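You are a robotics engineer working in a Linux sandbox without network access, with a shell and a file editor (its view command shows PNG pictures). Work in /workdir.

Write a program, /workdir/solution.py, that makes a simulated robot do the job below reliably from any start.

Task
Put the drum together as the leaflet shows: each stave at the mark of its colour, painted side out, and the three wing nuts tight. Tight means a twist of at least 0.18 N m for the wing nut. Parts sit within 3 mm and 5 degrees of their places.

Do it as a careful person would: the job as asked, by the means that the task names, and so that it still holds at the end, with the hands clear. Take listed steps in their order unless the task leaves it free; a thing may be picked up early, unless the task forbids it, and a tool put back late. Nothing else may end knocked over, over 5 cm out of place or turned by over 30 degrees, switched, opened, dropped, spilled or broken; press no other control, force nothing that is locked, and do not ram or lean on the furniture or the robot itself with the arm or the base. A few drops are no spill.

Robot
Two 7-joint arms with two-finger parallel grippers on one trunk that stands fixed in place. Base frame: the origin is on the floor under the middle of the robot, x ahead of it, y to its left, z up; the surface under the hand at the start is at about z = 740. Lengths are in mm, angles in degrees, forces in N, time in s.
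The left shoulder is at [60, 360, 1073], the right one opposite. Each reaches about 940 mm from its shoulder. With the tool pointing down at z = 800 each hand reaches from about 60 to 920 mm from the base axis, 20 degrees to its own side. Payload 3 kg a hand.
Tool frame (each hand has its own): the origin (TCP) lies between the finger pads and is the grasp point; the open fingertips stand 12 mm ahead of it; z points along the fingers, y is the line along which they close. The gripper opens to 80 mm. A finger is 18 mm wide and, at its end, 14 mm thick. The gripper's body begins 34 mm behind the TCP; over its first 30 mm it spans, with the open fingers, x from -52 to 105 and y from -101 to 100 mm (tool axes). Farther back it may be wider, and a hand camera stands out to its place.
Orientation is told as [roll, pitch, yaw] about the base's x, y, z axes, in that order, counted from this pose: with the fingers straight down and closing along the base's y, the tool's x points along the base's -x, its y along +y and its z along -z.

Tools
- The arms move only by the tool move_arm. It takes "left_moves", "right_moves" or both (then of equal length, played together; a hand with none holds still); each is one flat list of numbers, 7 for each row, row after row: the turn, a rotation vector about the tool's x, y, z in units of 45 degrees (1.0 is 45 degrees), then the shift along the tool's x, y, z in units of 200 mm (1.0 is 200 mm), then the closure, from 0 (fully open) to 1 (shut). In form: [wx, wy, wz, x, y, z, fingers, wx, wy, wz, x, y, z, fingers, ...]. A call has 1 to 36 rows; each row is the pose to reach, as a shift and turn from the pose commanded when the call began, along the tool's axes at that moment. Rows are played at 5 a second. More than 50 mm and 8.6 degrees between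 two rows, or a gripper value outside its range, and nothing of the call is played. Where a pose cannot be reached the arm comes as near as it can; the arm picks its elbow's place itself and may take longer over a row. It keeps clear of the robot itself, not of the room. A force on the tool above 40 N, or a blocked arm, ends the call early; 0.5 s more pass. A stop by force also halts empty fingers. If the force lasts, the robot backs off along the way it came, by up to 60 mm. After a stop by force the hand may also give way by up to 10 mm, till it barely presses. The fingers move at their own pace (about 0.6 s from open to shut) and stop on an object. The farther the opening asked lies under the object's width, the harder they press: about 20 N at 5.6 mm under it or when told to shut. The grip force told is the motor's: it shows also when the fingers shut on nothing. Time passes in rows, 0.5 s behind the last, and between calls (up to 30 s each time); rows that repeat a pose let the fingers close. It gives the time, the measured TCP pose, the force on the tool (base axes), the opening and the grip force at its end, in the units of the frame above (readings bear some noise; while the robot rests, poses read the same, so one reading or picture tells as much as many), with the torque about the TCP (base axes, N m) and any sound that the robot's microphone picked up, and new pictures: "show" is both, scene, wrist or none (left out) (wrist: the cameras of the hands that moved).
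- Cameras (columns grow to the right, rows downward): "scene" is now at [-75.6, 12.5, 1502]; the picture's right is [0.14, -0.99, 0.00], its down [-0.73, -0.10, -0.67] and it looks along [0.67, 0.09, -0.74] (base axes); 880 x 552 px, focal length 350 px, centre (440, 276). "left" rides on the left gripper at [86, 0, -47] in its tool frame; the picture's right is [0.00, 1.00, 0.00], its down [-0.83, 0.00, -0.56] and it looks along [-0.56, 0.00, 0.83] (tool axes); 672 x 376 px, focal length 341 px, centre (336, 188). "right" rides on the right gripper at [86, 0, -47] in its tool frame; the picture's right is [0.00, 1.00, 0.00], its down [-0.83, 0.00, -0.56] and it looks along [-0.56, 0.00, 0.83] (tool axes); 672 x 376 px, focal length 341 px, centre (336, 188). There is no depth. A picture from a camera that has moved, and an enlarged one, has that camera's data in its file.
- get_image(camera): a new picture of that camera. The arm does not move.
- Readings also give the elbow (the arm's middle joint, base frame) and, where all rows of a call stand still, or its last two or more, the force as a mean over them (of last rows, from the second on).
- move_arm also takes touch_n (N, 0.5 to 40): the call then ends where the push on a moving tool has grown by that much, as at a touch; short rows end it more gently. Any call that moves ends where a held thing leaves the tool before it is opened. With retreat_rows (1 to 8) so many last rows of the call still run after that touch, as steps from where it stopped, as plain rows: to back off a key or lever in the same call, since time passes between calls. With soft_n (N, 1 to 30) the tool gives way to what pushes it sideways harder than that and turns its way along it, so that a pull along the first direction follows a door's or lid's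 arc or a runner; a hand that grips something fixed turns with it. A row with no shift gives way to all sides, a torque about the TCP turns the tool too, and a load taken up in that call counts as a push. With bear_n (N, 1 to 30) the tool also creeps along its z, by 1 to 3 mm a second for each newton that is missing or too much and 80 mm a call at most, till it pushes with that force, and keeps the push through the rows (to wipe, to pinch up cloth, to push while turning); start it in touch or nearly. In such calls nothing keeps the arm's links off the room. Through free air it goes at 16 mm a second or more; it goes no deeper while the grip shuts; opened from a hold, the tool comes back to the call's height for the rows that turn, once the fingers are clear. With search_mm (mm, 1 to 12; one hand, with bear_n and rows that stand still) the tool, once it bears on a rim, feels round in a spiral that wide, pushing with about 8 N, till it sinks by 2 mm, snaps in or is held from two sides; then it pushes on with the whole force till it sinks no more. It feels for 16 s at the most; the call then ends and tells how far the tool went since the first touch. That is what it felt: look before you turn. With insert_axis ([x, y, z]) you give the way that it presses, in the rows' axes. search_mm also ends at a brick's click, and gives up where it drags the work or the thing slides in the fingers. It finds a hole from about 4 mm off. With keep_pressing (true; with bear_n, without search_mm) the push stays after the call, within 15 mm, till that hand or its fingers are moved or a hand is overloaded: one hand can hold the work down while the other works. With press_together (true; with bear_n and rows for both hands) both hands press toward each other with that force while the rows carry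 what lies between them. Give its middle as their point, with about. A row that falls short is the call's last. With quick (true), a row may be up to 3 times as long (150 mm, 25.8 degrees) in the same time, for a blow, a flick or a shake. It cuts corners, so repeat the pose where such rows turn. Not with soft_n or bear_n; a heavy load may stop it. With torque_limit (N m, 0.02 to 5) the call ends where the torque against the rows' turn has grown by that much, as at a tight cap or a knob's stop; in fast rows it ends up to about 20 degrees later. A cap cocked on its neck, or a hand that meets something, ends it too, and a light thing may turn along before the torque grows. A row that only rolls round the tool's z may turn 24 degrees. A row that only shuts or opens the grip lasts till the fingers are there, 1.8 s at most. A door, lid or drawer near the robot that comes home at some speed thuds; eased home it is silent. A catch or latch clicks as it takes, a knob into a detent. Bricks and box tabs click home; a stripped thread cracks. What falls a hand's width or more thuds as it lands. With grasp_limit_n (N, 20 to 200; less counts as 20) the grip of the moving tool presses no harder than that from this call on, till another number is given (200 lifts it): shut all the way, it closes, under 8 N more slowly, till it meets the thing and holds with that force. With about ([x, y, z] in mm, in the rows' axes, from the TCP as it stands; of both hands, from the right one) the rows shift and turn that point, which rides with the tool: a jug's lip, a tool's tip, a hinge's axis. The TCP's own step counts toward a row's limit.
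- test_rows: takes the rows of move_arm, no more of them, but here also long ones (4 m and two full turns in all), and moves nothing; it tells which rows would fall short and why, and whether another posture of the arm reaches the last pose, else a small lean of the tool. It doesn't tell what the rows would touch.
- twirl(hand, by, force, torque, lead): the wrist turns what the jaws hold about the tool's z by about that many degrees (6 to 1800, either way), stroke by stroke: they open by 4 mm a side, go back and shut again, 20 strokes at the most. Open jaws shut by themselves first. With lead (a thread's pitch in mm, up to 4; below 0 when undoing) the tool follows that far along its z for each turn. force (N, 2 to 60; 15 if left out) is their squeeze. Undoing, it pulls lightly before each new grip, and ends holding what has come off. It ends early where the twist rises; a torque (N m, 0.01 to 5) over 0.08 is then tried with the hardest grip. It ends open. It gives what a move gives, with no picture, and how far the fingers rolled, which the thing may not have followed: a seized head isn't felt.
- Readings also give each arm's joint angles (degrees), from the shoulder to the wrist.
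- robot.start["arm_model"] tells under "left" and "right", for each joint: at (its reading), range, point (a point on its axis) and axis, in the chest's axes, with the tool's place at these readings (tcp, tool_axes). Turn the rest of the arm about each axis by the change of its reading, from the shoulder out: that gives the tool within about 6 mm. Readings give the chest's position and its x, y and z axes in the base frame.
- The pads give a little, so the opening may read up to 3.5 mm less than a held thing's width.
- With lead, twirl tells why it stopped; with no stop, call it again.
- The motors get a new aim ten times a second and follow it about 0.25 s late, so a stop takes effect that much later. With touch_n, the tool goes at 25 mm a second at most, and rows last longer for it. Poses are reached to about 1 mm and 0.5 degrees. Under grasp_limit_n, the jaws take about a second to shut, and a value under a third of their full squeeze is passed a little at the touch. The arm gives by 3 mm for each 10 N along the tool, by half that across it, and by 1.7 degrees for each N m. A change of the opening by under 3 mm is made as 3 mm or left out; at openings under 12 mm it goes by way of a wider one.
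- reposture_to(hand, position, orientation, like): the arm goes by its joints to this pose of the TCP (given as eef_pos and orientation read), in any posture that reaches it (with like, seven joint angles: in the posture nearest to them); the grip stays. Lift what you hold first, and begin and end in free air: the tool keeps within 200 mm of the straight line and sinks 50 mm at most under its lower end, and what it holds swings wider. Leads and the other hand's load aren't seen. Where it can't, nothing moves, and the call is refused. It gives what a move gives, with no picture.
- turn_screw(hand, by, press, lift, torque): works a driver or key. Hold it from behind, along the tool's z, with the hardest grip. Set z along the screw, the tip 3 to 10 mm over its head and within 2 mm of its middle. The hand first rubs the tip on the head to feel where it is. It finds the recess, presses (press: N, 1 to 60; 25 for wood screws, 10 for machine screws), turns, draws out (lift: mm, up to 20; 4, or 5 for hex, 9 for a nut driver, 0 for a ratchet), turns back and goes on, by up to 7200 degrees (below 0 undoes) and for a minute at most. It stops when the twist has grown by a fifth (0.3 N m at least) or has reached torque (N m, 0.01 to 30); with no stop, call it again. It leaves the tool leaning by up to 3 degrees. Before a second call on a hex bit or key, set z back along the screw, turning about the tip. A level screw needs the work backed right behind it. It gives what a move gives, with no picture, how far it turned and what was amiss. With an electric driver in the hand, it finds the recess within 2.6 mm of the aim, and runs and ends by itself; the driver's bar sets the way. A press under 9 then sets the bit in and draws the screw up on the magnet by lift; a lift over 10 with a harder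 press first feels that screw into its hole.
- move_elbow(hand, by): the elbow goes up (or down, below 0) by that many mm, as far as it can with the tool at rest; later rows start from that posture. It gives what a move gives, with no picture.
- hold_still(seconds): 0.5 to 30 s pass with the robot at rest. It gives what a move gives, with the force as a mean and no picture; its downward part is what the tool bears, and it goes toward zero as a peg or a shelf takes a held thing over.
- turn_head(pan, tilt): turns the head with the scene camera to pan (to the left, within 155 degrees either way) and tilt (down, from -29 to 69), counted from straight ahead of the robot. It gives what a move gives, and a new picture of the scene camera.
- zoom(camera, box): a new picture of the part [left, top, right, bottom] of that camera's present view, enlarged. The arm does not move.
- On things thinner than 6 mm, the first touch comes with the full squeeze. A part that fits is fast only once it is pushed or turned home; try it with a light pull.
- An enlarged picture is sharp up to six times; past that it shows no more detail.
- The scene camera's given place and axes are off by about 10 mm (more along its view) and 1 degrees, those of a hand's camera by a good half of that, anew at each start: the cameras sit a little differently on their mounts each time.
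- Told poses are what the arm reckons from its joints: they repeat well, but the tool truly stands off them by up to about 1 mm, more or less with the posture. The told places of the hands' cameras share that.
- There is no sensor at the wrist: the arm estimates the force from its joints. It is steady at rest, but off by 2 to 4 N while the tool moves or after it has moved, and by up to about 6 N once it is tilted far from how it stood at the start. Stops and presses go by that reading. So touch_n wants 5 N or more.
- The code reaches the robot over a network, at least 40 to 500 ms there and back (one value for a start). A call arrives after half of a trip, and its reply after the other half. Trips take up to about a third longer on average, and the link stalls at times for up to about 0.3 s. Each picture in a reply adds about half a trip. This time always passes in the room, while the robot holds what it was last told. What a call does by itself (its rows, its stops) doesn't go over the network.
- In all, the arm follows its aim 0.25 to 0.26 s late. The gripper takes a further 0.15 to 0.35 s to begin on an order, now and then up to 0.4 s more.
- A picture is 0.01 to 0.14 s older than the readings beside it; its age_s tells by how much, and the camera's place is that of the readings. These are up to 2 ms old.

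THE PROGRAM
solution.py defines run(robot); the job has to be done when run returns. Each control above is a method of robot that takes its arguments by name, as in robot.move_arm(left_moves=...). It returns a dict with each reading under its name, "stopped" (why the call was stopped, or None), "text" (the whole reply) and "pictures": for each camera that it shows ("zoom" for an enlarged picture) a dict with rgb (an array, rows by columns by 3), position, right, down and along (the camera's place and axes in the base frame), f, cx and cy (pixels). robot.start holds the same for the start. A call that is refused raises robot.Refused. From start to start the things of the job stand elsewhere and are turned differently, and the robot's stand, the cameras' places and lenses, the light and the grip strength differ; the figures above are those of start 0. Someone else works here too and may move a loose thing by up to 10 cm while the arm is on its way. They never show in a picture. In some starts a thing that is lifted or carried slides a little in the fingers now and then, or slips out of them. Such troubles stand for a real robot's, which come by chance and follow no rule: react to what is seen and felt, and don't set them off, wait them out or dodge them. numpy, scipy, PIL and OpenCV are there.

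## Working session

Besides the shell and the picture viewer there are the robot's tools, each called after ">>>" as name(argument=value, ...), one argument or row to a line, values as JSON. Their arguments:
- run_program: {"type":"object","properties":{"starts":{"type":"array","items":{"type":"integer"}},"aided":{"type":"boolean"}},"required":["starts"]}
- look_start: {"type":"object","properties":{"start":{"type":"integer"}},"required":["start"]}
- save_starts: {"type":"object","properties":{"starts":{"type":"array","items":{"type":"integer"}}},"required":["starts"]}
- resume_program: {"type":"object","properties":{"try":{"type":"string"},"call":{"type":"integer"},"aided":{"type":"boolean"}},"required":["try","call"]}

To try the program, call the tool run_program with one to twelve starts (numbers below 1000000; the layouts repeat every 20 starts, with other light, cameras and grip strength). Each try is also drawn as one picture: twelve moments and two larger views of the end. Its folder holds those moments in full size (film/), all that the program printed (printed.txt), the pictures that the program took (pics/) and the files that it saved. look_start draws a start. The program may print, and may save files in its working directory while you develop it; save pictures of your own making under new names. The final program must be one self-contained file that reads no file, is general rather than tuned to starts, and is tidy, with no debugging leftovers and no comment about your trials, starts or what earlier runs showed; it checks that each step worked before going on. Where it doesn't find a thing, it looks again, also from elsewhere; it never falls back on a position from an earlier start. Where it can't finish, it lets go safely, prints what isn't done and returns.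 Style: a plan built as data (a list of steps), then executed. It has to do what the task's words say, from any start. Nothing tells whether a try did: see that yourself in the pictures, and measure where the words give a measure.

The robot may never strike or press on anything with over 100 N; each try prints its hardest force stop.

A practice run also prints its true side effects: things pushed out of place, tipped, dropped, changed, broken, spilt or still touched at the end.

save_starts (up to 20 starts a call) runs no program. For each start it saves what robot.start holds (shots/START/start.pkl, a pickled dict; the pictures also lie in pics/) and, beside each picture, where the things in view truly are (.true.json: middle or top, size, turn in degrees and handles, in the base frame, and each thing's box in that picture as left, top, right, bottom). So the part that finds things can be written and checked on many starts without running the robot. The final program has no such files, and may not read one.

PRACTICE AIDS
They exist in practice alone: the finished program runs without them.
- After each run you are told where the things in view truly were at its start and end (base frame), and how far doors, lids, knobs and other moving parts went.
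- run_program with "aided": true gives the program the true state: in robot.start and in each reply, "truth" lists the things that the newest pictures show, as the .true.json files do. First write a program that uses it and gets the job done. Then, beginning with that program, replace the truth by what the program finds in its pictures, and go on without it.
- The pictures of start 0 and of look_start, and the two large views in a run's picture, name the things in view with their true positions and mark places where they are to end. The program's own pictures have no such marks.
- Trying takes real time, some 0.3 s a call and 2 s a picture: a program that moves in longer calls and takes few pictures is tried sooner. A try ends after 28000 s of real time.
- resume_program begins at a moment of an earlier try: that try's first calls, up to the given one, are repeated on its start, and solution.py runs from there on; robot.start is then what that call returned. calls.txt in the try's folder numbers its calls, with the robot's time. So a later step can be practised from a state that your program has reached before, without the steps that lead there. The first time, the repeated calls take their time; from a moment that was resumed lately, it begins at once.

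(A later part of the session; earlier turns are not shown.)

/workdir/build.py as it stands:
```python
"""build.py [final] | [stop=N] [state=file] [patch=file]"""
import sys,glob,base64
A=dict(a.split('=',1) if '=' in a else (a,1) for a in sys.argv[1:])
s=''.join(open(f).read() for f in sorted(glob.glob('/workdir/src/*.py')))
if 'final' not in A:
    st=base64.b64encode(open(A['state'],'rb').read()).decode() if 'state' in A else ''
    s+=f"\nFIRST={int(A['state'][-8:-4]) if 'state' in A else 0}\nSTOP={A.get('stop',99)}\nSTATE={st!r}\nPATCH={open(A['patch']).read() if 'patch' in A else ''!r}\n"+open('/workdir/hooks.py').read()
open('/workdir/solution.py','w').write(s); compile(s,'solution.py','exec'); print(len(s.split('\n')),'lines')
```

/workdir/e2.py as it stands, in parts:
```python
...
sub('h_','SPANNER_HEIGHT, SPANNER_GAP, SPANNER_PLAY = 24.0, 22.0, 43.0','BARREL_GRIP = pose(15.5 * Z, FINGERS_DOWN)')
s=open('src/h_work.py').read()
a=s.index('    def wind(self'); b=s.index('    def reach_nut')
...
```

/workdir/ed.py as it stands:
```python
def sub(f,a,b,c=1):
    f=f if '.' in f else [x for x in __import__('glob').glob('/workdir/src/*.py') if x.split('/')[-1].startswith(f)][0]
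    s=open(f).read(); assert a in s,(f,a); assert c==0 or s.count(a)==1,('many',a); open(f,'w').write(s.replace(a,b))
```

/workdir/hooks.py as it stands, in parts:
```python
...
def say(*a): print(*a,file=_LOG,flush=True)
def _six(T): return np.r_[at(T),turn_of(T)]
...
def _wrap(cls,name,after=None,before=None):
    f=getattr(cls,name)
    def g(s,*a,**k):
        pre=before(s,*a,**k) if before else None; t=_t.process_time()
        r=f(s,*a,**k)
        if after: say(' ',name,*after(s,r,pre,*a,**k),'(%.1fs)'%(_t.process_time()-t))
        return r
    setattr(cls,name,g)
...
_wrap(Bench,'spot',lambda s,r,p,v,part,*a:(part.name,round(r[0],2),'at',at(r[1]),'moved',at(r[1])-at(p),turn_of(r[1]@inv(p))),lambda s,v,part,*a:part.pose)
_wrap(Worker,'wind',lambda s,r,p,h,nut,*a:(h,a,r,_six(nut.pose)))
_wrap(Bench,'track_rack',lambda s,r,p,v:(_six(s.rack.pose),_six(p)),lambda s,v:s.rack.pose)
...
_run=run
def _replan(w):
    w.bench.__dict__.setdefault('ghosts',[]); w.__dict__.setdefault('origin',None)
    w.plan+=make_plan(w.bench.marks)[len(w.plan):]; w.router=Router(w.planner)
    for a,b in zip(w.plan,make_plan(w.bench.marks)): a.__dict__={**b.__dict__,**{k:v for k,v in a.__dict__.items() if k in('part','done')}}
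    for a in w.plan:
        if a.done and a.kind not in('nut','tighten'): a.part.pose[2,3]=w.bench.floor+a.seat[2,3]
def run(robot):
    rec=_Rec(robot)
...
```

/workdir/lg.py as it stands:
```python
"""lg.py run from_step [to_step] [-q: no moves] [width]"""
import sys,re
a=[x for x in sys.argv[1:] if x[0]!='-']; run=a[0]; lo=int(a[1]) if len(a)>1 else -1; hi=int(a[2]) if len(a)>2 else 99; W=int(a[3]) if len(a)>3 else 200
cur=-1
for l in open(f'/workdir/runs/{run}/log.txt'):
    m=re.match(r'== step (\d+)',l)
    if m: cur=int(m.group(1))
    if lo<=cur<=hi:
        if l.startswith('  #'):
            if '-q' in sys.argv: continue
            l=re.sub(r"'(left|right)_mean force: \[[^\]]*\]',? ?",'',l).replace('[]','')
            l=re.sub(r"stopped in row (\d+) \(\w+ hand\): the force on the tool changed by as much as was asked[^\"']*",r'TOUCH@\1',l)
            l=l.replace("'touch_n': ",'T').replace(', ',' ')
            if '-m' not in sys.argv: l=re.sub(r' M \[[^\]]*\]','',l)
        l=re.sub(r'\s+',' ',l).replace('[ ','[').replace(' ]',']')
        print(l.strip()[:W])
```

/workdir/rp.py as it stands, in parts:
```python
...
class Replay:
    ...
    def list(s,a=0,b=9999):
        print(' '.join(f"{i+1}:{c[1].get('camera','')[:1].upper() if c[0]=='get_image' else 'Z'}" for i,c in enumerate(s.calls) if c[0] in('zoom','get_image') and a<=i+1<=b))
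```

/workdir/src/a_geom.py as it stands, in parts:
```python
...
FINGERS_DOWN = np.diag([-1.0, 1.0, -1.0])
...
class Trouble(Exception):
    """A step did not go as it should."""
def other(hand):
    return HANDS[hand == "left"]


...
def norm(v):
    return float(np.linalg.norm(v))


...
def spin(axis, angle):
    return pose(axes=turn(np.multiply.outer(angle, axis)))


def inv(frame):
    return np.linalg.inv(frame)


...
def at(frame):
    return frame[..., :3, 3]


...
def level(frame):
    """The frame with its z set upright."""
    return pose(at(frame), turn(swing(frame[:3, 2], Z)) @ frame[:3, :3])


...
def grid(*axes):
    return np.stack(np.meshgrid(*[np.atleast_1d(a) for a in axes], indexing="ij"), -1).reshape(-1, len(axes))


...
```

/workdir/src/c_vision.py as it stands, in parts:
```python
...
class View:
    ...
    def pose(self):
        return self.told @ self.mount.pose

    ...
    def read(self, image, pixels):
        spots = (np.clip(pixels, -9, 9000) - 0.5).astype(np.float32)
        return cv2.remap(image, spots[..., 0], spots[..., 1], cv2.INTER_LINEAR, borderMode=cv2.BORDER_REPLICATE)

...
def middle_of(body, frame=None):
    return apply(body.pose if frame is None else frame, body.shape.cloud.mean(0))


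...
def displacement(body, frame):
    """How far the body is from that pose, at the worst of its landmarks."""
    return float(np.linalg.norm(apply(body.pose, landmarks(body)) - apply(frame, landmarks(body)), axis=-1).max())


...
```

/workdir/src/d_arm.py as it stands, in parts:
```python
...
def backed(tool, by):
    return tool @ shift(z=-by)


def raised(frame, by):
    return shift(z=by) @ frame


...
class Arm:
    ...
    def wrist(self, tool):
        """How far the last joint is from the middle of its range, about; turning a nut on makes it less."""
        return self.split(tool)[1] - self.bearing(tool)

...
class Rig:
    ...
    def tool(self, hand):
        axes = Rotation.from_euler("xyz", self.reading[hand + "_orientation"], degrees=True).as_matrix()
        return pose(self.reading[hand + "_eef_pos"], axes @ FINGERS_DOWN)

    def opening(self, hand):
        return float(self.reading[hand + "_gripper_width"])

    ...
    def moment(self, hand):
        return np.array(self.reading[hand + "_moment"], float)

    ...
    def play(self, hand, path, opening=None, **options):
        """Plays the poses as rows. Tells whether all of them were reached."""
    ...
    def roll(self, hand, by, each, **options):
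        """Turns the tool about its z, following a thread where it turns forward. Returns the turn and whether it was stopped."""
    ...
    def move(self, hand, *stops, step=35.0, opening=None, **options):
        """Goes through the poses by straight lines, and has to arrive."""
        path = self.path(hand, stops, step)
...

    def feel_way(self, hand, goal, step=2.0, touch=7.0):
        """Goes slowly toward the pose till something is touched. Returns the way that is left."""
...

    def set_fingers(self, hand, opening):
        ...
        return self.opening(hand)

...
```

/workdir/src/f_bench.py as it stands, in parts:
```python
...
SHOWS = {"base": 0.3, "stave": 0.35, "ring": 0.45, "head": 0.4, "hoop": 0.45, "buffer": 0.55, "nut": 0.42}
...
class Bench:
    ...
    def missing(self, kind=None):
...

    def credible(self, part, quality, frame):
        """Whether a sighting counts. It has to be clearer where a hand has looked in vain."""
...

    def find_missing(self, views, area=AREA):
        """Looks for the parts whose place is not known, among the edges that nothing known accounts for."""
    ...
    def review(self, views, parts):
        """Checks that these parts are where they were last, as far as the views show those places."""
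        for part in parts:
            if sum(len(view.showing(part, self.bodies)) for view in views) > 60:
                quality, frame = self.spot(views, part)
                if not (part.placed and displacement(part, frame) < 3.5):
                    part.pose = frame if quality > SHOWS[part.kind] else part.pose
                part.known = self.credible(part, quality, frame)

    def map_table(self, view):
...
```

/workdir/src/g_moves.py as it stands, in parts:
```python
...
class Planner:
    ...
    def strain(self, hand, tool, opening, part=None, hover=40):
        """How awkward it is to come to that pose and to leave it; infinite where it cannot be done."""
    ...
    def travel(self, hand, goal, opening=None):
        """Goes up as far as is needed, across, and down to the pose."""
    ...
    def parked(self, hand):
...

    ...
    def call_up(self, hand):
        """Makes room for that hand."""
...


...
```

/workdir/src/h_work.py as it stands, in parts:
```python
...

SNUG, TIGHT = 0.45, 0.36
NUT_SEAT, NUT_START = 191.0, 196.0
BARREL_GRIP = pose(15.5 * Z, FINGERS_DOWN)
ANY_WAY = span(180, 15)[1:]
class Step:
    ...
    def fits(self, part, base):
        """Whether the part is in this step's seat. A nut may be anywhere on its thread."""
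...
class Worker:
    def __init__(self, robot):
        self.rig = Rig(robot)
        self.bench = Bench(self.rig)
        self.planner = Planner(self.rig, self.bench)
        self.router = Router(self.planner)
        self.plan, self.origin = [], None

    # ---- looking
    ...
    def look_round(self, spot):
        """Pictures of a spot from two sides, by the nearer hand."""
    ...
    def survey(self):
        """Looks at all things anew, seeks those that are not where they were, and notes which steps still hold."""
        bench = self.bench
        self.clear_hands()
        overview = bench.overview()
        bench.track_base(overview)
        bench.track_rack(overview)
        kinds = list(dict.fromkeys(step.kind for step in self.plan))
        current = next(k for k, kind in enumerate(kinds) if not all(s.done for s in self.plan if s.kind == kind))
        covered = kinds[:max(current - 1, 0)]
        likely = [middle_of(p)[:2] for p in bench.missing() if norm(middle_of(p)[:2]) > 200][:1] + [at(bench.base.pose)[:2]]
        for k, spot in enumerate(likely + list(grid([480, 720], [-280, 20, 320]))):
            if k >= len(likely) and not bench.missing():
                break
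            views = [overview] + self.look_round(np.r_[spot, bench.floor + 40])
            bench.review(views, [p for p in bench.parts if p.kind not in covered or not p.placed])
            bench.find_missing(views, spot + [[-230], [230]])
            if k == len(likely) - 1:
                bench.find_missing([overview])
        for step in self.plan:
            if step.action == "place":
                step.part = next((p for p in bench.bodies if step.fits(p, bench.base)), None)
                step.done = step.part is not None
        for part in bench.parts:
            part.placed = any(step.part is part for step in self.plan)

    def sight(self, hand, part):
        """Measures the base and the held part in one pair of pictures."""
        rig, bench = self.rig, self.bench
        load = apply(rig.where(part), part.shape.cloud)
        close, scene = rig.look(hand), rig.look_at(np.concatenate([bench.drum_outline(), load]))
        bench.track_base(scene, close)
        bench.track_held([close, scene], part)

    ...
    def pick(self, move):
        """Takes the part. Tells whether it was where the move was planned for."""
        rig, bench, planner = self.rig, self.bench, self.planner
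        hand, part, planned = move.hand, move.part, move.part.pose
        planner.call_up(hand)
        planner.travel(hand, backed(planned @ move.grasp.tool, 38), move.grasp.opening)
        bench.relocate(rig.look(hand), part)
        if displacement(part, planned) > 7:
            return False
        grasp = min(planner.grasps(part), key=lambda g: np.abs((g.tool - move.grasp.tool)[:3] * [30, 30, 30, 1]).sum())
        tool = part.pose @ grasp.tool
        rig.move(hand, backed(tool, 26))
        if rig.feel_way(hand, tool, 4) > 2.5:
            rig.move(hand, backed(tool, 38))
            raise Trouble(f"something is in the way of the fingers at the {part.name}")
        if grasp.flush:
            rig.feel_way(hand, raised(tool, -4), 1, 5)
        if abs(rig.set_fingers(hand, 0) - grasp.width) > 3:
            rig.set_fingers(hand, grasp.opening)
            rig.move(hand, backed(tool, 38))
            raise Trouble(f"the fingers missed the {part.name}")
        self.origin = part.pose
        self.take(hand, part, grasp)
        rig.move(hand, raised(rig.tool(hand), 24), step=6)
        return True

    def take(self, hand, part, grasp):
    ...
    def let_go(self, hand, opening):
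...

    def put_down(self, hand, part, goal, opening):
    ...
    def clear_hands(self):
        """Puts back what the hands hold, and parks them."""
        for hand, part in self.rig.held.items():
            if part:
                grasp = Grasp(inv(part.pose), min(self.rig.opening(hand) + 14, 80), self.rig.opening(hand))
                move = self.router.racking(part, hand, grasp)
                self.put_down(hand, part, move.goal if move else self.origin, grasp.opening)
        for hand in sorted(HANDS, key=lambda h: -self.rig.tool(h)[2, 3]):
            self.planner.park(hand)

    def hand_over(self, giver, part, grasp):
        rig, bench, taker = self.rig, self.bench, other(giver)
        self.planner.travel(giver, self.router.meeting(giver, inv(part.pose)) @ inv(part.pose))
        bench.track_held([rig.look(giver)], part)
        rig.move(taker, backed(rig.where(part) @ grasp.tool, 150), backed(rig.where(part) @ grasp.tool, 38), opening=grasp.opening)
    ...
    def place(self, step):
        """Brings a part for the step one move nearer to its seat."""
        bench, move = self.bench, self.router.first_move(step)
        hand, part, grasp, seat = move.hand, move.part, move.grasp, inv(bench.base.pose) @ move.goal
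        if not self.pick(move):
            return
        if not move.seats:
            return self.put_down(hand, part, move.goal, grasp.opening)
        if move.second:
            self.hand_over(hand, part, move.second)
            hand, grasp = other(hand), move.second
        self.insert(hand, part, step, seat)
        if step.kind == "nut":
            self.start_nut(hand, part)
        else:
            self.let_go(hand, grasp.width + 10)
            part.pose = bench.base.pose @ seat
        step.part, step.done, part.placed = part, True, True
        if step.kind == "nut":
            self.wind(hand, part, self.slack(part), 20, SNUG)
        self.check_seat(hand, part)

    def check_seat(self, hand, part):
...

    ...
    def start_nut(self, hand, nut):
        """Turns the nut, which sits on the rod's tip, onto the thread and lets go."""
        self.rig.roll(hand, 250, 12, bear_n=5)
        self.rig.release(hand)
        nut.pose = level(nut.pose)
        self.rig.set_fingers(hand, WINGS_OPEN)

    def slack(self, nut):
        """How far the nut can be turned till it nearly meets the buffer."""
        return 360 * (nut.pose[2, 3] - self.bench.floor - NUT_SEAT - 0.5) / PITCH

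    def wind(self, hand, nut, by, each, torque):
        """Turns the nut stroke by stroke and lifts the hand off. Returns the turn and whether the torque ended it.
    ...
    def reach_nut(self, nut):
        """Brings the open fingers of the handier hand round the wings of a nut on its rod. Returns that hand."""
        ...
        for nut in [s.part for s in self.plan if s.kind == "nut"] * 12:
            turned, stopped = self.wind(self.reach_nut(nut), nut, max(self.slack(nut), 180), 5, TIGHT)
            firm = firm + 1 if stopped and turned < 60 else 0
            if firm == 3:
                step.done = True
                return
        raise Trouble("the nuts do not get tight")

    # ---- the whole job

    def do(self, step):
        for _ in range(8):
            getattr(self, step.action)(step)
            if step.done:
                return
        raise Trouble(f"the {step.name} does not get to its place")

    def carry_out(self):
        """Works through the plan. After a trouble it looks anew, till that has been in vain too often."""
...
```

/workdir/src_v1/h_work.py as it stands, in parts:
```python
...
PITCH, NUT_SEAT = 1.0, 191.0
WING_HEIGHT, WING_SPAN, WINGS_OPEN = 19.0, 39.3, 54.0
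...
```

```bash
cd /workdir && python lg.py 034_start1 18 18 200 -m | tail -66 | head -19 | grep "^#" | cut -c1-140; cat > patch.py <<'EOF'
rig=w.rig
tot={}
for rnd in range(9):
  for i,nut in enumerate([s.part for s in w.plan if s.kind=='nut']):
    h=w.reach_nut(nut); arm=rig.arms[h]
    if arm.wrist(rig.tool(h))<-90: rig.roll(h,-180,22)
    rig.move(h,raised(rig.tool(h),3)); m0=rig.moment(h)[2]; rig.set_fingers(h,0); m1=rig.moment(h)[2]; M=[]
    for k in range(4):
        a,st=rig.roll(h,12,3,torque_limit=0.75); M.append(float(rig.moment(h)[2])); nut.pose=nut.pose@spin(Z,-a); tot[i]=tot.get(i,0)+a
        if k and np.mean(M[-2:])>0.6: break
    wd=rig.opening(h); rig.set_fingers(h,54); m2=rig.moment(h)[2]; rig.move(h,backed(rig.tool(h),38))
    say('EXP',rnd,i,round(tot[i]),'free',m0,m1,m2,rig.moment(h)[2],'load',M,wd)
raise SystemExit
EOF
python build.py state=runs/032_start1/state_18_0698.bin patch=patch.py
```

```text
# 850 r 11 {T7.0} t 1550.1 [681.9 54.8 945.4] [0.2 0.0 148.4] F [1.2 -0.3 0.9] M [0.23 0.23 0.09] w 54.4 0.0
# 851 r 2 t 1551.1 [681.7 55.0 948.4] [0.2 0.0 148.3] F [-0.3 -0.6 -0.5] M [0.2 -0.07 -0.04] w 54.4 0.0
# 852 r 2 t 1552.5 [681.7 54.9 948.4] [0.2 0.0 148.3] F [-1.6 -1.6 0.6] M [0.09 0.11 0.02] w 39.0 42.9
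# 857 r 2 t 1557.8 [681.6 54.8 948.4] [0.2 0.0 146.2] F [0.7 -2.1 0.2] M [0.27 0.19 0.35] w 39.0 42.7
# 862 r 2 t 1563.1 [681.6 54.5 948.4] [0.2 0.1 143.1] F [1.9 -2.0 0.5] M [0.26 0.26 0.35] w 39.0 43.2
# 867 r 2 t 1568.3 [681.7 54.3 948.6] [0.3 0.1 140.1] F [0.5 -3.5 0.4] M [0.17 0.07 0.43] w 39.0 43.7
# 872 r 2 t 1573.6 [681.7 54.3 948.6] [0.2 0.1 137.1] F [2.0 -4.4 -0.4] M [0.38 0.05 0.33] w 39.0 42.7
# 877 r 2 t 1578.8 [681.7 54.3 948.6] [0.2 0.0 134.5] F [-0.1 -3.5 1.2] M [0.36 0.16 0.38] w 39.0 42.5
# 882 r 2 t 1584.0 [681.7 54.3 948.6] [0.2 0.1 131.3] F [-0.4 -2.7 1.7] M [0.27 0.11 0.43] w 39.0 43.4
# 887 r 2 t 1589.7 [681.6 54.4 948.6] [0.3 0.1 130.1] F [0.2 0.1 1.3] M [0.28 0.23 -0.15] w 54.0 0.0
2125 lines
```

>>> resume_program(
  try="runs/032_start1",
  call=698,
)

```text
start 1: the program ran to its end; ended at 1487 s after 198 calls; force stops 0; side effects: none; picture: runs/035_start1/film.png
truly, at the start (base frame, mm): drum base middle [598.0, 55.0, 840.0], turned -90.0 degrees; red stave middle [635.0, 384.0, 814.0], turned -92.0 degrees; white stave middle [678.0, 305.0, 814.0], turned -92.0 degrees; blue stave middle [721.0, 225.0, 814.0], turned -92.0 degrees; red stave middle [675.0, 227.0, 814.0], turned -92.0 degrees; white stave middle [727.0, 381.0, 814.0], turned -92.0 degrees; blue stave middle [632.0, 306.0, 814.0], turned -92.0 degrees; red stave middle [724.0, 303.0, 814.0], turned -92.0 degrees; white stave middle [629.0, 228.0, 814.0], turned -92.0 degrees; blue stave middle [681.0, 383.0, 814.0], turned -92.0 degrees; bearing ring middle [477.0, -169.0, 750.0], turned 93.0 degrees; drum head middle [675.0, -150.0, 751.0], turned -90.0 degrees; tension hoop middle [483.0, 324.0, 748.0], turned -90.0 degrees; buffer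 middle [482.0, -291.0, 746.0], turned -161.0 degrees; buffer middle [401.0, -306.0, 746.0], turned -173.0 degrees; buffer middle [523.0, -333.0, 746.0], turned 19.0 degrees
truly, at the end (base frame, mm): drum base middle [600.0, 56.0, 840.0], turned -92.0 degrees; red stave middle [621.0, 112.0, 820.0], turned 149.0 degrees; white stave middle [536.0, 17.0, 820.0], turned -53.0 degrees; blue stave middle [539.0, 100.0, 820.0], turned -132.0 degrees; blue stave middle [574.0, -6.0, 820.0], turned -12.0 degrees; red stave middle [522.0, 58.0, 820.0], turned -92.0 degrees; white stave middle [578.0, 121.0, 820.0], turned -172.0 degrees; bearing ring middle [586.0, 58.0, 889.0], turned 41.0 degrees; drum head middle [586.0, 59.0, 905.0], turned -99.0 degrees; tension hoop middle [580.0, 69.0, 911.0], turned 28.0 degrees; buffer middle [535.0, -27.0, 925.0], turned -149.0 degrees; buffer middle [686.0, 53.0, 925.0], turned -135.0 degrees; buffer middle [540.0, 144.0, 925.0], turned 143.0 degrees; wing nut middle [540.0, 144.0, 943.0], turned 73.0 degrees; wing nut middle [686.0, 54.0, 943.0], turned 61.0 degrees; wing nut middle [535.0, -27.0, 943.0], turned -177.0 degrees
, in check_seat
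    raise Trouble(f"the {part.name} does not sit right")
<run_path>.Trouble: the nut does not sit right
```

```bash
cd /workdir && grep -E "EXP|TROUB" runs/035_start1/log.txt | sort -s -k3,3 | cut -c1-150
```

```text
EXP 0 0 48 free -0.11 -0.13 -0.06 -0.18 load [-0.08, -0.19, -0.18, -0.03] 39.0
EXP 1 0 96 free -0.01 -0.01 0.1 -0.11 load [0.07, 0.06, -0.03, 0.01] 39.0
EXP 2 0 144 free -0.13 0.01 0.02 0.0 load [0.09, -0.03, -0.13, -0.12] 39.0
EXP 3 0 192 free -0.04 -0.03 -0.13 -0.11 load [0.07, 0.0, 0.22, 0.26] 39.0
EXP 4 0 239 free -0.02 -0.09 -0.15 0.11 load [0.42, 0.46, 0.47, 0.18] 38.6
EXP 5 0 287 free -0.25 -0.11 -0.23 0.04 load [0.34, 0.3, -0.07, -0.2] 14.8
EXP 0 1 48 free -0.02 -0.06 -0.04 -0.07 load [-0.17, 0.01, -0.06, -0.03] 39.0
EXP 1 1 96 free -0.03 -0.08 -0.13 0.03 load [0.01, -0.13, -0.05, -0.13] 39.0
EXP 2 1 143 free -0.11 -0.07 -0.21 -0.01 load [0.08, 0.12, -0.03, 0.17] 39.0
EXP 3 1 192 free -0.19 -0.21 0.0 0.02 load [0.39, 0.52, 0.11, -0.29] 35.6
EXP 4 1 239 free -0.04 -0.11 0.01 0.04 load [0.21, -0.18, -0.42, 0.1] 14.6
EXP 0 2 48 free -0.1 0.04 -0.02 -0.09 load [0.0, 0.05, -0.07, -0.03] 39.0
EXP 1 2 96 free -0.09 -0.21 -0.2 -0.02 load [-0.25, -0.2, -0.12, -0.01] 39.0
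EXP 2 2 143 free 0.04 0.12 -0.03 -0.17 load [-0.18, 0.02, -0.11, -0.12] 39.0
EXP 3 2 191 free -0.1 -0.16 -0.11 -0.07 load [0.01, -0.04, 0.06, 0.05] 39.0
EXP 4 2 238 free 0.0 -0.13 0.05 -0.09 load [-0.01, -0.16, 0.07, 0.21] 39.0
!! TROUBLE the nut does not sit right
```

```bash
cd /workdir && cat > e3.py <<'EOF'
from ed import sub
s=open('src/h_work.py').read()
s=s.replace('BARREL_GRIP = pose(15.5 * Z, FINGERS_DOWN)','OVER_NUT = pose(15.5 * Z, FINGERS_DOWN)')
s=s.replace('SNUG, TIGHT = 0.45, 0.36','TIGHT, TORQUE_LIMIT = 0.33, 0.5')
s=s.replace('''            self.wind(hand, part, self.slack(part), 20, SNUG)
''','''            self.run_down(hand, part)
            self.leave_nut(hand, part)
''')
s=s.replace('''        nut.pose = level(nut.pose)
        self.rig.set_fingers(hand, WINGS_OPEN)
''','''        nut.pose = level(nut.pose)
        self.rig.set_fingers(hand, WINGS_OPEN)
''')
a=s.index('    def slack(self'); b=s.index('    # ---- the whole job')
s=s[:a]+'''    def grip_barrel(self, hand, nut):
        """Takes the nut by its barrel, with the wings between the fingers, which drive them where the barrel slips.

        Returns how far the wrist can turn from there.
        """
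        rig, arm = self.rig, self.rig.arms[hand]
        tool = min(nut.pose @ spin(Z, [68, 248]) @ OVER_NUT, key=lambda t: abs(arm.wrist(t) - 55))
        if abs(arm.wrist(tool) - arm.wrist(rig.tool(hand))) > 10:
            rig.roll(hand, arm.wrist(rig.tool(hand)) - arm.wrist(tool), 22)
        rig.move(hand, tool)
        if not 13 < rig.set_fingers(hand, 0) < 30:
            rig.set_fingers(hand, WINGS_OPEN)
            raise Trouble("the fingers missed a nut's barrel")
        return 150 + arm.wrist(tool)

    def stroke(self, hand, nut, by, each):
        turned, stopped = self.rig.roll(hand, by, each, torque_limit=TORQUE_LIMIT)
        nut.pose = raised(nut.pose, -PITCH * turned / 360) @ spin(Z, -turned)
        return stopped

    def run_down(self, hand, nut):
        """Turns the nut down till it nearly meets the buffer."""
        stopped = False
        while not stopped and (slack := 360 * (nut.pose[2, 3] - self.bench.floor - NUT_SEAT - 0.3) / PITCH) > 30:
            stopped = self.stroke(hand, nut, min(slack, self.grip_barrel(hand, nut)), 20)
            self.rig.set_fingers(hand, WINGS_OPEN)

    def pull_tight(self, hand, nut):
        """Turns the nut bit by bit till the wrist bears the full twist twice running. Returns the turn, or None."""
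        rig, turned, twists = self.rig, 0, [0.2, 0.2]
        while turned < 720 and min(twists[-2:]) < TIGHT:
            self.idle[hand].append(rig.moment(hand)[2])
            room = self.grip_barrel(hand, nut)
            while room > 15 and min(twists[-2:]) < TIGHT:
                by = 15 if twists[-1] < 0.15 else 5
                self.stroke(hand, nut, by, 4)
                twists.append(rig.moment(hand)[2] - np.median(self.idle[hand]))
                turned, room = turned + by, room - by
            rig.set_fingers(hand, WINGS_OPEN)
        return turned if min(twists[-2:]) >= TIGHT else None

    def reach_nut(self, nut):
        """Brings the open fingers of the handier hand round the wings of a nut on its rod. Returns that hand."""
        rig, planner = self.rig, self.planner
        ways = [(planner.strain(hand, tool, WINGS_OPEN, nut) + planner.parked(hand), hand, tool)
                for hand in HANDS for tool in nut.pose @ spin(Z, [0, 180]) @ OVER_NUT]
        _, hand, tool = min(ways, key=lambda w: w[0])
        grasp = inv(nut.pose) @ tool
        planner.call_up(hand)
        planner.travel(hand, backed(tool, 42), WINGS_OPEN)
        self.idle[hand].append(rig.moment(hand)[2])
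        self.check_seat(hand, nut)
        if rig.feel_way(hand, nut.pose @ grasp, 4) > 3:
            raise Trouble("something is in the way of the fingers at a nut")
        return hand

    def leave_nut(self, hand, nut):
        """Lifts the open fingers off, and turns the hand so that its camera faces the wings."""
        rig, wrist = self.rig, self.rig.arms[hand].wrist
        tools = [t for t in nut.pose @ spin(Z, [0, 180]) @ OVER_NUT if abs(wrist(t)) < 150]
        tool = min(tools, key=lambda t: abs(wrist(t) - wrist(rig.tool(hand))))
        rig.move(hand, backed(rig.tool(hand), 20), backed(tool, 42))
        self.idle[hand].append(rig.moment(hand)[2])

    def tighten(self, step):
        """Goes round the nuts till all three are found tight one after the other."""
        firm = 0
        for nut in [s.part for s in self.plan if s.kind == "nut"] * 5:
            hand = self.reach_nut(nut)
            self.run_down(hand, nut)
            turned = self.pull_tight(hand, nut)
            self.leave_nut(hand, nut)
            firm = firm + 1 if turned and turned < 50 else 0
            if firm == 3:
                step.done = True
                return
        raise Trouble("the nuts do not get tight")

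'''+s[b:]
s=s.replace('''        self.plan, self.origin = [], None
''','''        self.plan, self.origin, self.idle = [], None, {hand: [] for hand in HANDS}
''')
open('src/h_work.py','w').write(s)
sub('/workdir/hooks.py',"_wrap(Worker,'wind',lambda s,r,p,h,nut,*a:(h,a,r,_six(nut.pose)))","_wrap(Worker,'pull_tight',lambda s,r,p,h,nut,*a:(h,r,_six(nut.pose),'idle',np.median(s.idle[h]).round(2)))")
sub('/workdir/hooks.py',"def _replan(w):\n","def _replan(w):\n    w.__dict__.setdefault('idle',dict(left=[],right=[]))\n")
EOF
python e3.py; cat > patch.py <<'EOF'
rig=w.rig
rig.play('right',[rig.tool('right')]*2,None,grasp_limit_n=20); rig.play('left',[rig.tool('left')]*2,None,grasp_limit_n=20)
w.carry_out()
rig.play('right',[rig.tool('right')]*2,None,grasp_limit_n=200)
for nut in [s.part for s in w.plan if s.kind=='nut']:
    h=w.reach_nut(nut); arm=rig.arms[h]
    rig.move(h,raised(rig.tool(h),3)); m0=rig.moment(h)[2]; rig.set_fingers(h,0); M=[]
    for k in range(3):
        rig.roll(h,3,1.5); M.append(float(rig.moment(h)[2]))
    rig.set_fingers(h,54); say('EXP',m0,rig.moment(h)[2],M); rig.move(h,backed(rig.tool(h),38))
raise SystemExit
EOF
python build.py state=runs/032_start1/state_18_0698.bin patch=patch.py
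```

```text
2148 lines
```

>>> resume_program(
  try="runs/032_start1",
  call=698,
)

```text
start 1: the program ran to its end; ended at 1612 s after 271 calls; force stops 4, the hardest at 56 N; side effects: none; picture: runs/036_start1/film.png
truly, at the start (base frame, mm): drum base middle [598.0, 55.0, 840.0], turned -90.0 degrees; red stave middle [635.0, 384.0, 814.0], turned -92.0 degrees; white stave middle [678.0, 305.0, 814.0], turned -92.0 degrees; blue stave middle [721.0, 225.0, 814.0], turned -92.0 degrees; red stave middle [675.0, 227.0, 814.0], turned -92.0 degrees; white stave middle [727.0, 381.0, 814.0], turned -92.0 degrees; blue stave middle [632.0, 306.0, 814.0], turned -92.0 degrees; red stave middle [724.0, 303.0, 814.0], turned -92.0 degrees; white stave middle [629.0, 228.0, 814.0], turned -92.0 degrees; blue stave middle [681.0, 383.0, 814.0], turned -92.0 degrees; bearing ring middle [477.0, -169.0, 750.0], turned 93.0 degrees; drum head middle [675.0, -150.0, 751.0], turned -90.0 degrees; tension hoop middle [483.0, 324.0, 748.0], turned -90.0 degrees; buffer middle [482.0, -291.0, 746.0], turned -161.0 degrees; buffer middle [401.0, -306.0, 746.0], turned -173.0 degrees; buffer middle [523.0, -333.0, 746.0], turned 19.0 degrees
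truly, at the end (base frame, mm): drum base middle [667.0, -90.0, 840.0], turned -159.0 degrees; white stave middle [606.0, -46.0, 820.0], turned -119.0 degrees; red stave middle [623.0, -128.0, 820.0], turned -38.0 degrees; white stave middle [664.0, -141.0, 820.0], turned 1.0 degrees; blue stave middle [599.0, -90.0, 820.0], turned -79.0 degrees; red stave middle [638.0, -17.0, 820.0], turned -159.0 degrees; blue stave middle [705.0, -126.0, 820.0], turned 41.0 degrees; bearing ring middle [664.0, -77.0, 889.0], turned -26.0 degrees; drum head middle [664.0, -77.0, 905.0], turned -165.0 degrees; tension hoop middle [670.0, -67.0, 911.0], turned -38.0 degrees; buffer middle [564.0, -63.0, 924.0], turned 144.0 degrees; buffer middle [699.0, -170.0, 925.0], turned 158.0 degrees; buffer middle [724.0, -1.0, 925.0], turned 77.0 degrees; wing nut middle [724.0, 0.0, 943.0], turned 7.0 degrees; wing nut middle [699.0, -170.0, 943.0], turned -81.0 degrees; wing nut middle [564.0, -63.0, 942.0], turned 2.0 degrees
something is in the way of the fingers at a nut
the base is not where it was
the left arm fell short: stopped in row 5 (left hand): the force on the tool passed its limit at 55 N (the readings are from after the stop); the commanded pose is now the measured one
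the left arm fell short: stopped in row 5 (left hand): the force on the tool passed its limit at 46 N (the readings are from after the stop); the commanded pose is now the measured one
the left arm fell short: stopped in row 5 (left hand): the force on the tool passed its limit at 54 N (the readings are from after the stop); the commanded pose is now the measured one
the left arm fell short: stopped in row 5 (left hand): the force on the tool passed its limit at 56 N (the readings are from after the stop); the commanded pose is now the measured one
("something is in the way of the fingers at a nut")
<run_path>.Trouble: something is in the way of the fingers at a nut
```

```bash
cd /workdir && cat > tq.py <<'EOF'
import sys,re
for run in sys.argv[1:]:
  M=[]
  for l in open(f'/workdir/runs/{run}/log.txt'):
    if l.startswith('== step 18'): M=[]
    if 'torque_limit' in l: M.append(re.search(r' M \[[^,]*, [^,]*, ([^\]]*)\]',l).group(1)+('!' if 'stopped' in l else ''))
    if 'pull_tight' in l: print(re.sub(r'\s+',' ',l)[11:70],len(M),' '.join(M[-9:])); M=[]
    if 'EXP' in l or 'TROUBLE' in l: print(l.strip())
EOF
python tq.py 036_start1; grep "spot nut" runs/036_start1/log.txt | cut -c1-120
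```

```text
 right 170 [682.76 55.16 930.87 0. 0. 81.78] idle -0.04 (0. 17 0.07 0.01 0.11 0.07 0.17 0.17 0.29 0.38 0.52
 right 15 [535.83 143.98 931.4 -0. 0. 13.58] idle -0.04 (0. 4 -0.01! 0.18 0.4 0.45
 right 215 [532.26 -27.42 930.75 -0. 0. 25.59] idle 0.0 (0. 22 0.14 0.25 0.21 0.21 0.19 0.28 0.13 0.41 0.39
 right 25 [682.64 54.76 930.81 0. -0. 72.01] idle -0.02 (0. 5 0.17 0.13 0.22! 0.46 0.66
 right 25 [537.34 145.08 931.07 -0. 0. 2.64] idle 0.0 (0.0s 3 0.1 0.52 0.37
 right 415 [531.02 -25.27 930.63 0. -0. -35.63] idle 0.0 (0 29 0.06! 0.11! 0.09! 0.01! -0.05! -0.07! 0.09! 0.37! 0.45!
 right 150 [684.03 47.3 930.79 0. -0. 27.8 ] idle -0.01 (0. 14 -0.27! 0.12! 0.21! 0.19! 0.1! 0.14 0.19 0.44 0.45
 right 125 [610.32 201.04 931.28 0. 0. -66.33] idle -0.01 ( 11 -0.11! 0.08! -0.04! -0.09! 0.01! 0.16! 0.27! 0.65 0.4
 right 270 [ 506.46 65.23 930.48 -0. 0. -112.15] idle -0.01 20 0.06! -0.03! -0.08! 0.09! 0.1! 0.24! 0.13 0.32! 0.4
!! TROUBLE something is in the way of the fingers at a nut
!! TROUBLE the base is not where it was
!! TROUBLE the left arm fell short: stopped in row 5 (left hand): the force on the tool passed its limit at 55 N (the readings are from after the stop); the commanded pose is now the measured one
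!! TROUBLE the left arm fell short: stopped in row 5 (left hand): the force on the tool passed its limit at 46 N (the readings are from after the stop); the commanded pose is now the measured one
!! TROUBLE the left arm fell short: stopped in row 5 (left hand): the force on the tool passed its limit at 54 N (the readings are from after the stop); the commanded pose is now the measured one
!! TROUBLE the left arm fell short: stopped in row 5 (left hand): the force on the tool passed its limit at 56 N (the readings are from after the stop); the commanded pose is now the measured one
!! TROUBLE something is in the way of the fingers at a nut
  spot nut 0.72 at [682.76  55.16 930.99] moved [-0.5  -0.5  -0.66] [-0.01  0.02  0.22] (0.1s)
  spot nut 0.71 at [535.83 143.98 930.99] moved [-1.42  0.95 -0.73] [-0.13  0.04  0.84] (0.1s)
  spot nut 0.76 at [532.26 -27.42 931.13] moved [-0.    0.06 -0.47] [ 0.18 -0.3  -0.09] (0.1s)
  spot nut 0.7 at [682.64  54.76 930.22] moved [ 0.55 -0.84 -0.64] [ 0.15 -0.12 12.26] (0.1s)
  spot nut 0.7 at [537.34 145.08 930.65] moved [ 1.32 -0.53 -0.49] [ 0.24 -0.32 13.41] (0.1s)
  spot nut 0.77 at [531.02 -25.27 930.35] moved [ 0.26 -0.11 -0.49] [ 0.25 -0.17 13.62] (0.1s)
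  spot nut 0.71 at [684.03  47.3  930.42] moved [-0.09  0.15 -0.53] [ 0.14  0.   14.74] (0.1s)
  spot nut 0.72 at [610.32 201.04 930.92] moved [-1.99  0.51 -0.49] [-0.15  0.09 13.83] (0.1s)
  spot nut 0.73 at [506.46  65.23 930.21] moved [-0.35  0.23 -0.44] [-0.17 -0.09 20.4 ] (0.1s)
  spot nut 0.77 at [636.66 -39.61 930.83] moved [-0.32  1.18  0.02] [ 0.09 -0.29 43.68] (0.1s)
  spot nut 0.57 at [508.96  72.44 930.43] moved [-0.1  -0.09 -0.05] [-0.78 -0.3  54.4 ] (0.3s)
  spot nut 0.57 at [631.75 -48.04 930.02] moved [ 1.22 -1.42 -0.8 ] [ 0.72 -0.33 -0.33] (0.2s)
  spot nut 0.56 at [673.08 117.12 931.39] moved [-0.2  -2.24  0.09] [-0.47  0.22 15.69] (0.2s)
  spot nut 0.58 at [ 699.12 -170.52  930.7 ] moved [ 0.76 -1.46 -0.19] [ 0.15  0.1  -0.1 ] (0.1s)
```

```bash
cd /workdir && python lg.py 036_start1 18 18 210 | grep -n -A42 -m1 -B8 "TROUBLE" | cut -c1-200 | sed 's/the readings are.*//'
```

```text
240-# 931 r 2 {'torque_limit': 0.5} t 1537.9 [506.0 68.8 946.6] [-0.6 0.1 136.4] F [2.1 2.0 1.0] w 19.8 19.2
241-# 932 r 2 t 1539.5 [505.3 67.6 946.5] [-0.6 0.1 134.9] F [1.0 -0.8 0.4] w 54.0 0.1
242-pull_tight right 270 [506.46 65.23 930.48 -0. 0. -112.15] idle -0.01 (0.1s)
243-# 933 r 11 t 1542.2 [506.4 65.7 987.8] [-0.2 0.1 68.1] F [0.8 -0.7 -0.1] w 54.0 0.0
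244-# 934 r 13 t 1545.5 [675.6 40.6 987.9] [-0.1 0.0 -4.3] F [-0.3 0.0 -0.4] w 54.0 0.0
245-track_base [605.02 52.4 740.17 -0.02 -0. -71.39] sup [0.72, 0.0] scene off [0.02 -0. -0.01 0. -0.02 -0.] (1.5s)
246-spot nut 0.77 at [636.66 -39.61 930.83] moved [-0.32 1.18 0.02] [0.09 -0.29 43.68] (0.1s)
247-# 937 r 25 {T7.0} t 1553.1 [639.4 -35.3 948.3] [0.2 0.1 6.2] F [0.7 -0.9 -0.7] w 54.0 0.1 ["TOUCH@25's line as far along as the tool got"]
248:!! TROUBLE something is in the way of the fingers at a nut
249-== survey call 937 t 1553.1
250-# 938 r 22 t 1558.1 [376.3 -598.2 1101.5] [-0.2 -0.2 -0.4] F [1.2 -0.6 -0.1] w 54.0 0.1
251-track_base [604.41 47.11 740.17 -0.02 -0. -74.8] sup [0.72] scene off [-0. 0. -0. -0. 0. 0.] (0.8s)
252-track_rack [707.02 303.5 739.98 -0.53 -0.39 98.15] [679.64 303.51 739.78 0.05 0.06 87.91] (0.6s)
253-# 948 l 18 t 1565.2 [611.8 135.0 989.1] [0.1 0.1 -94.8] F [-1.3 0.2 -0.3] w 79.6 0.1
254-# 950 l 20 t 1570.0 [532.1 -3.3 989.5] [0.1 0.2 35.0] F [0.3 1.2 -1.2] w 79.6 0.0
255-spot nut 0.57 at [508.96 72.44 930.43] moved [-0.1 -0.09 -0.05] [-0.78 -0.3 54.4] (0.3s)
256-spot nut 0.57 at [631.75 -48.04 930.02] moved [1.22 -1.42 -0.8] [0.72 -0.33 -0.33] (0.2s)
257-spot nut 0.56 at [673.08 117.12 931.39] moved [-0.2 -2.24 0.09] [-0.47 0.22 15.69] (0.2s)
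258-review [] (0.8s)
259-find_missing [] (0.0s)
260-find_missing [] (0.0s)
261-survey ++++++++++++--++++- [] (2.7s)
```

View /workdir/runs/036_start1/film.png

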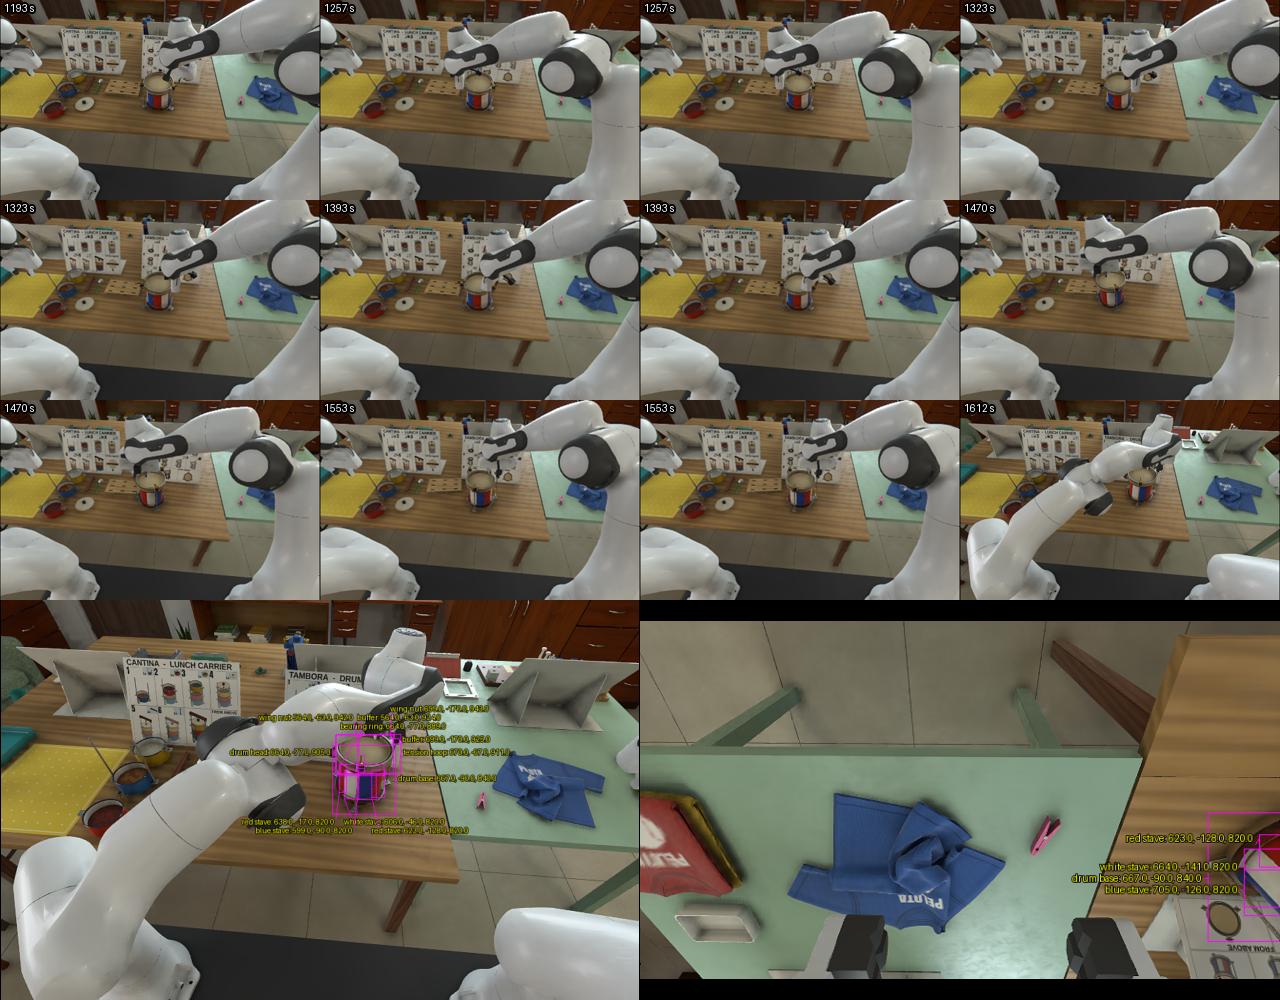

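```bash
cd /workdir && python lg.py 036_start1 -1 99 210 | sed -n '262,320p' | cut -c1-170 | sed 's/the readings are.*//'
```

```text
(no output)
```

```bash
cd /workdir && python lg.py 036_start1 -1 99 210 | grep -A60 "^survey" | head -64 | cut -c1-170 | sed 's/the readings are.*//'
```

```text
(no output)
```

```bash
cd /workdir && grep -A70 "^  survey" runs/036_start1/log.txt | head -70 | sed 's/ M \[[^]]*\]//; s/the readings are.*//; s/  */ /g' | cut -c1-160
```

```text
 survey ++++++++++++--++++- [] (2.7s)
== step 12 buffer call 951 t 1570.0
 first_move buffer [627. -49. 919. -0. 2. 68.] 2.52 left grasp [ -0. 0. 14. 1. -1. -128.] seat (4.8s)
 # 952 l 15 t 1581.9 [627.6, -49.6, 971.2] [0.1, 0.1, -59.9] F [-0.4, 0.2, -1.4] w 34.2 0.0 
 spot buffer 0.65 at [630.28 -49.16 919.16] moved [ 3.53 0.26 -0.17] [-0.03 -0.1 -0. ] (0.1s)
 # 954 l 2 t 1583.5 [629.6, -48.9, 959.3] [0.1, 0.1, -59.9] F [0.1, -0.6, 0.2] w 34.2 0.1 
 # 955 l 7 {'touch_n': 7.0} t 1585.5 [630.5, -49.4, 932.8] [-0.2, -0.3, -59.9] F [0.1, -1.6, -1.3] w 34.2 0.0 
 # 956 l 2 t 1587.6 [630.3, -49.5, 933.2] [-0.2, -0.4, -60.0] F [-0.1, -1.9, -1.4] w 18.8 21.5 ['left_mean force: [-0.15, -1.8, -1.32]', 'right_mean force: [0.1
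 # 957 l 5 t 1589.2 [630.2, -49.0, 956.6] [-0.4, -0.4, -59.9] F [-2.2, 2.4, -11.4] w 18.6 20.8 
 # 958 l 6 t 1591.0 [633.2, -54.4, 999.4] [0.4, -1.6, -68.3] F [2.7, -7.7, 22.1] w 18.6 20.8 
!! TROUBLE the base is not where it was
== survey call 960 t 1591.0
 # 961 l 6 t 1593.9 [631.7, -54.6, 1000.7] [0.0, -1.7, -60.5] F [-0.1, -2.8, -4.2] w 18.6 21.0 ['stops so far: 1, the hardest at 55 N', 'stopped in row 5 (left 
!! TROUBLE the left arm fell short: stopped in row 5 (left hand): the force on the tool passed its limit at 55 N (
== survey call 961 t 1593.9
 # 962 l 5 t 1595.4 [632.5, -55.7, 998.5] [-0.7, -2.3, -60.4] F [1.2, -0.8, -4.8] w 18.6 20.5 ['stops so far: 2, the hardest at 55 N', 'stopped in row 5 (left h
!! TROUBLE the left arm fell short: stopped in row 5 (left hand): the force on the tool passed its limit at 46 N (
== survey call 962 t 1595.4
 # 963 l 5 t 1597.0 [634.6, -59.9, 998.5] [0.2, -2.7, -60.2] F [0.5, -1.8, -3.2] w 18.6 21.0 ['stops so far: 3, the hardest at 55 N', 'stopped in row 5 (left ha
!! TROUBLE the left arm fell short: stopped in row 5 (left hand): the force on the tool passed its limit at 54 N (
== survey call 963 t 1597.0
 # 964 l 5 t 1598.5 [634.0, -57.1, 999.5] [-0.3, -2.9, -60.0] F [0.0, -2.8, -2.6] w 18.6 20.4 ['stops so far: 4, the hardest at 56 N', 'stopped in row 5 (left h
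!! TROUBLE the left arm fell short: stopped in row 5 (left hand): the force on the tool passed its limit at 56 N (
 # 965 r 2 {'grasp_limit_n': 200} t 1599.5 [376.1, -598.6, 1101.4] [-0.2, -0.2, -0.4] F [0.6, -1.5, -0.1] w 54.0 0.1 ['left_mean force: [0.26, -1.54, -3.08]', '
 # 966 l 11 t 1603.6 [630.2, -46.8, 986.9] [-0.3, -0.2, 3.0] F [-1.7, -0.1, -0.3] w 53.6 0.0 ['stops so far: 4, the hardest at 56 N']
 track_base [662.6 -78.54 740.26 -0.02 0. -68.81] sup [0.71, 0.62] scene off [ 0.02 0.07 -0.05 -0.01 -0.02 -0.02] (1.9s)
 spot nut 0.58 at [ 699.12 -170.52 930.7 ] moved [ 0.76 -1.46 -0.19] [ 0.15 0.1 -0.1 ] (0.1s)
 # 969 l 36 {'touch_n': 7.0} t 1612.4 [682.1, -142.2, 955.2] [0.2, 0.1, 7.1] F [-1.0, -0.1, -0.8] w 53.6 0.0 ['left hand out of reach, approached as far as the 
!! TROUBLE something is in the way of the fingers at a nut
Traceback (most recent call last):
 File "solution.py", line 2143, in run
 w=_undump(_b64.b64decode(STATE),rec); w.rig.reading=robot.start; w.router=Router(w.planner); _replan(w); exec(PATCH,dict(globals(),w=w)); w.bench.__dict__.setd
 ~~~~^^^^^^^^^^^^^^^^^^^^^^^^^^^
 File "<string>", line 6, in <module>
 File "solution.py", line 1992, in reach_nut
 raise Trouble("something is in the way of the fingers at a nut")
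<run_path>.Trouble: something is in the way of the fingers at a nut

cpu 21.222879691
```

```bash
cd /workdir && cat > e4.py <<'EOF'
from ed import sub
sub('h_','TIGHT, TORQUE_LIMIT = 0.33, 0.5','TIGHT, TORQUE_LIMIT = 0.33, 0.55')
s=open('src/h_work.py').read()
a=s.index('    def pull_tight'); b=s.index('    def reach_nut')
s=s[:a]+'''    def pull_tight(self, hand, nut):
        """Turns the nut bit by bit till the wrist has borne the full twist twice. Returns the turn, or None."""
        rig, turned, room, twists = self.rig, 0, 0, [0.2]
        while turned < 720 and sum(twist >= TIGHT for twist in twists[-4:]) < 2:
            if room < 15:
                rig.set_fingers(hand, WINGS_OPEN)
                self.idle[hand].append(rig.moment(hand)[2])
                room = self.grip_barrel(hand, nut)
            by = 15 if max(twists[-2:]) < 0.17 else 5
            stopped = self.stroke(hand, nut, by, 4)
            twists.append(TORQUE_LIMIT if stopped else rig.moment(hand)[2] - np.median(self.idle[hand]))
            turned, room = turned + by, room - by
        rig.set_fingers(hand, WINGS_OPEN)
        return turned if turned < 720 else None

'''+s[b:]
a=s.index('        kinds = list(dict.fromkeys'); b=s.index('    def sight(self')
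s=s[:a]+'''        latest = [step.kind for step in self.plan if step.done][-1:]
        covered = [step.part for step in self.plan if step.done and step.kind not in latest]
        likely = [middle_of(p)[:2] for p in bench.missing() if norm(middle_of(p)[:2]) > 200][:1] + [at(bench.base.pose)[:2]]
        for k, spot in enumerate(likely + list(grid([480, 720], [-280, 20, 320]))):
            if k >= len(likely) and not bench.missing():
                break
            views = [overview] + self.look_round(np.r_[spot, bench.floor + 40])
            bench.review(views, [p for p in bench.parts if p not in covered])
            bench.find_missing(views, spot + [[-230], [230]])
            if k == len(likely) - 1:
                bench.find_missing([overview])
        for step in self.plan:
            if step.action == "place" and step.part not in covered:
                step.part = next((p for p in bench.bodies if step.fits(p, bench.base)), None)
                step.done = step.part is not None
        for part in bench.parts:
            part.placed = any(step.part is part for step in self.plan)

'''+s[b:]
s=s.replace('''        rig.move(hand, raised(rig.tool(hand), 24), step=6)
        return True
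''','''        if rig.feel_way(hand, raised(rig.tool(hand), 24), 5, 10) > 4:
            rig.feel_way(hand, tool)
            self.let_go(hand, grasp.opening)
            raise Trouble(f"the {part.name} does not come away")
        return True
''')
s=s.replace('''                self.put_down(hand, part, move.goal if move else self.origin, grasp.opening)
''','''                try:
                    self.put_down(hand, part, move.goal if move else self.origin, grasp.opening)
                except Trouble:
                    if part.hand:
                        self.rig.feel_way(hand, raised(self.rig.tool(hand), -300), 5)
                        self.let_go(hand, grasp.opening)
                    part.known = False
''')
open('src/h_work.py','w').write(s)
sub('f_','''                if not (part.placed and displacement(part, frame) < 3.5):
                    part.pose = frame if quality > SHOWS[part.kind] else part.pose
                part.known = self.credible(part, quality, frame)
''','''                part.known = self.credible(part, quality + 0.08 * part.placed, frame)
                stays = part.placed and (part.kind == "buffer" or displacement(part, frame) < 3.5)
                if part.placed and part.kind == "nut":
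                    part.pose = pose(at(part.pose), level(frame)[:3, :3])
                elif part.known and not stays:
                    part.pose = frame
''')
sub('/workdir/hooks.py',"        if a.done and a.kind not in('nut','tighten'): a.part.pose[2,3]=w.bench.floor+a.seat[2,3]\n","        if a.done and a.kind=='buffer': a.part.pose=w.bench.base.pose@a.seat\n")
EOF
python e4.py; python build.py state=runs/032_start1/state_18_0698.bin patch=patch.py
```

```text
2160 lines
```

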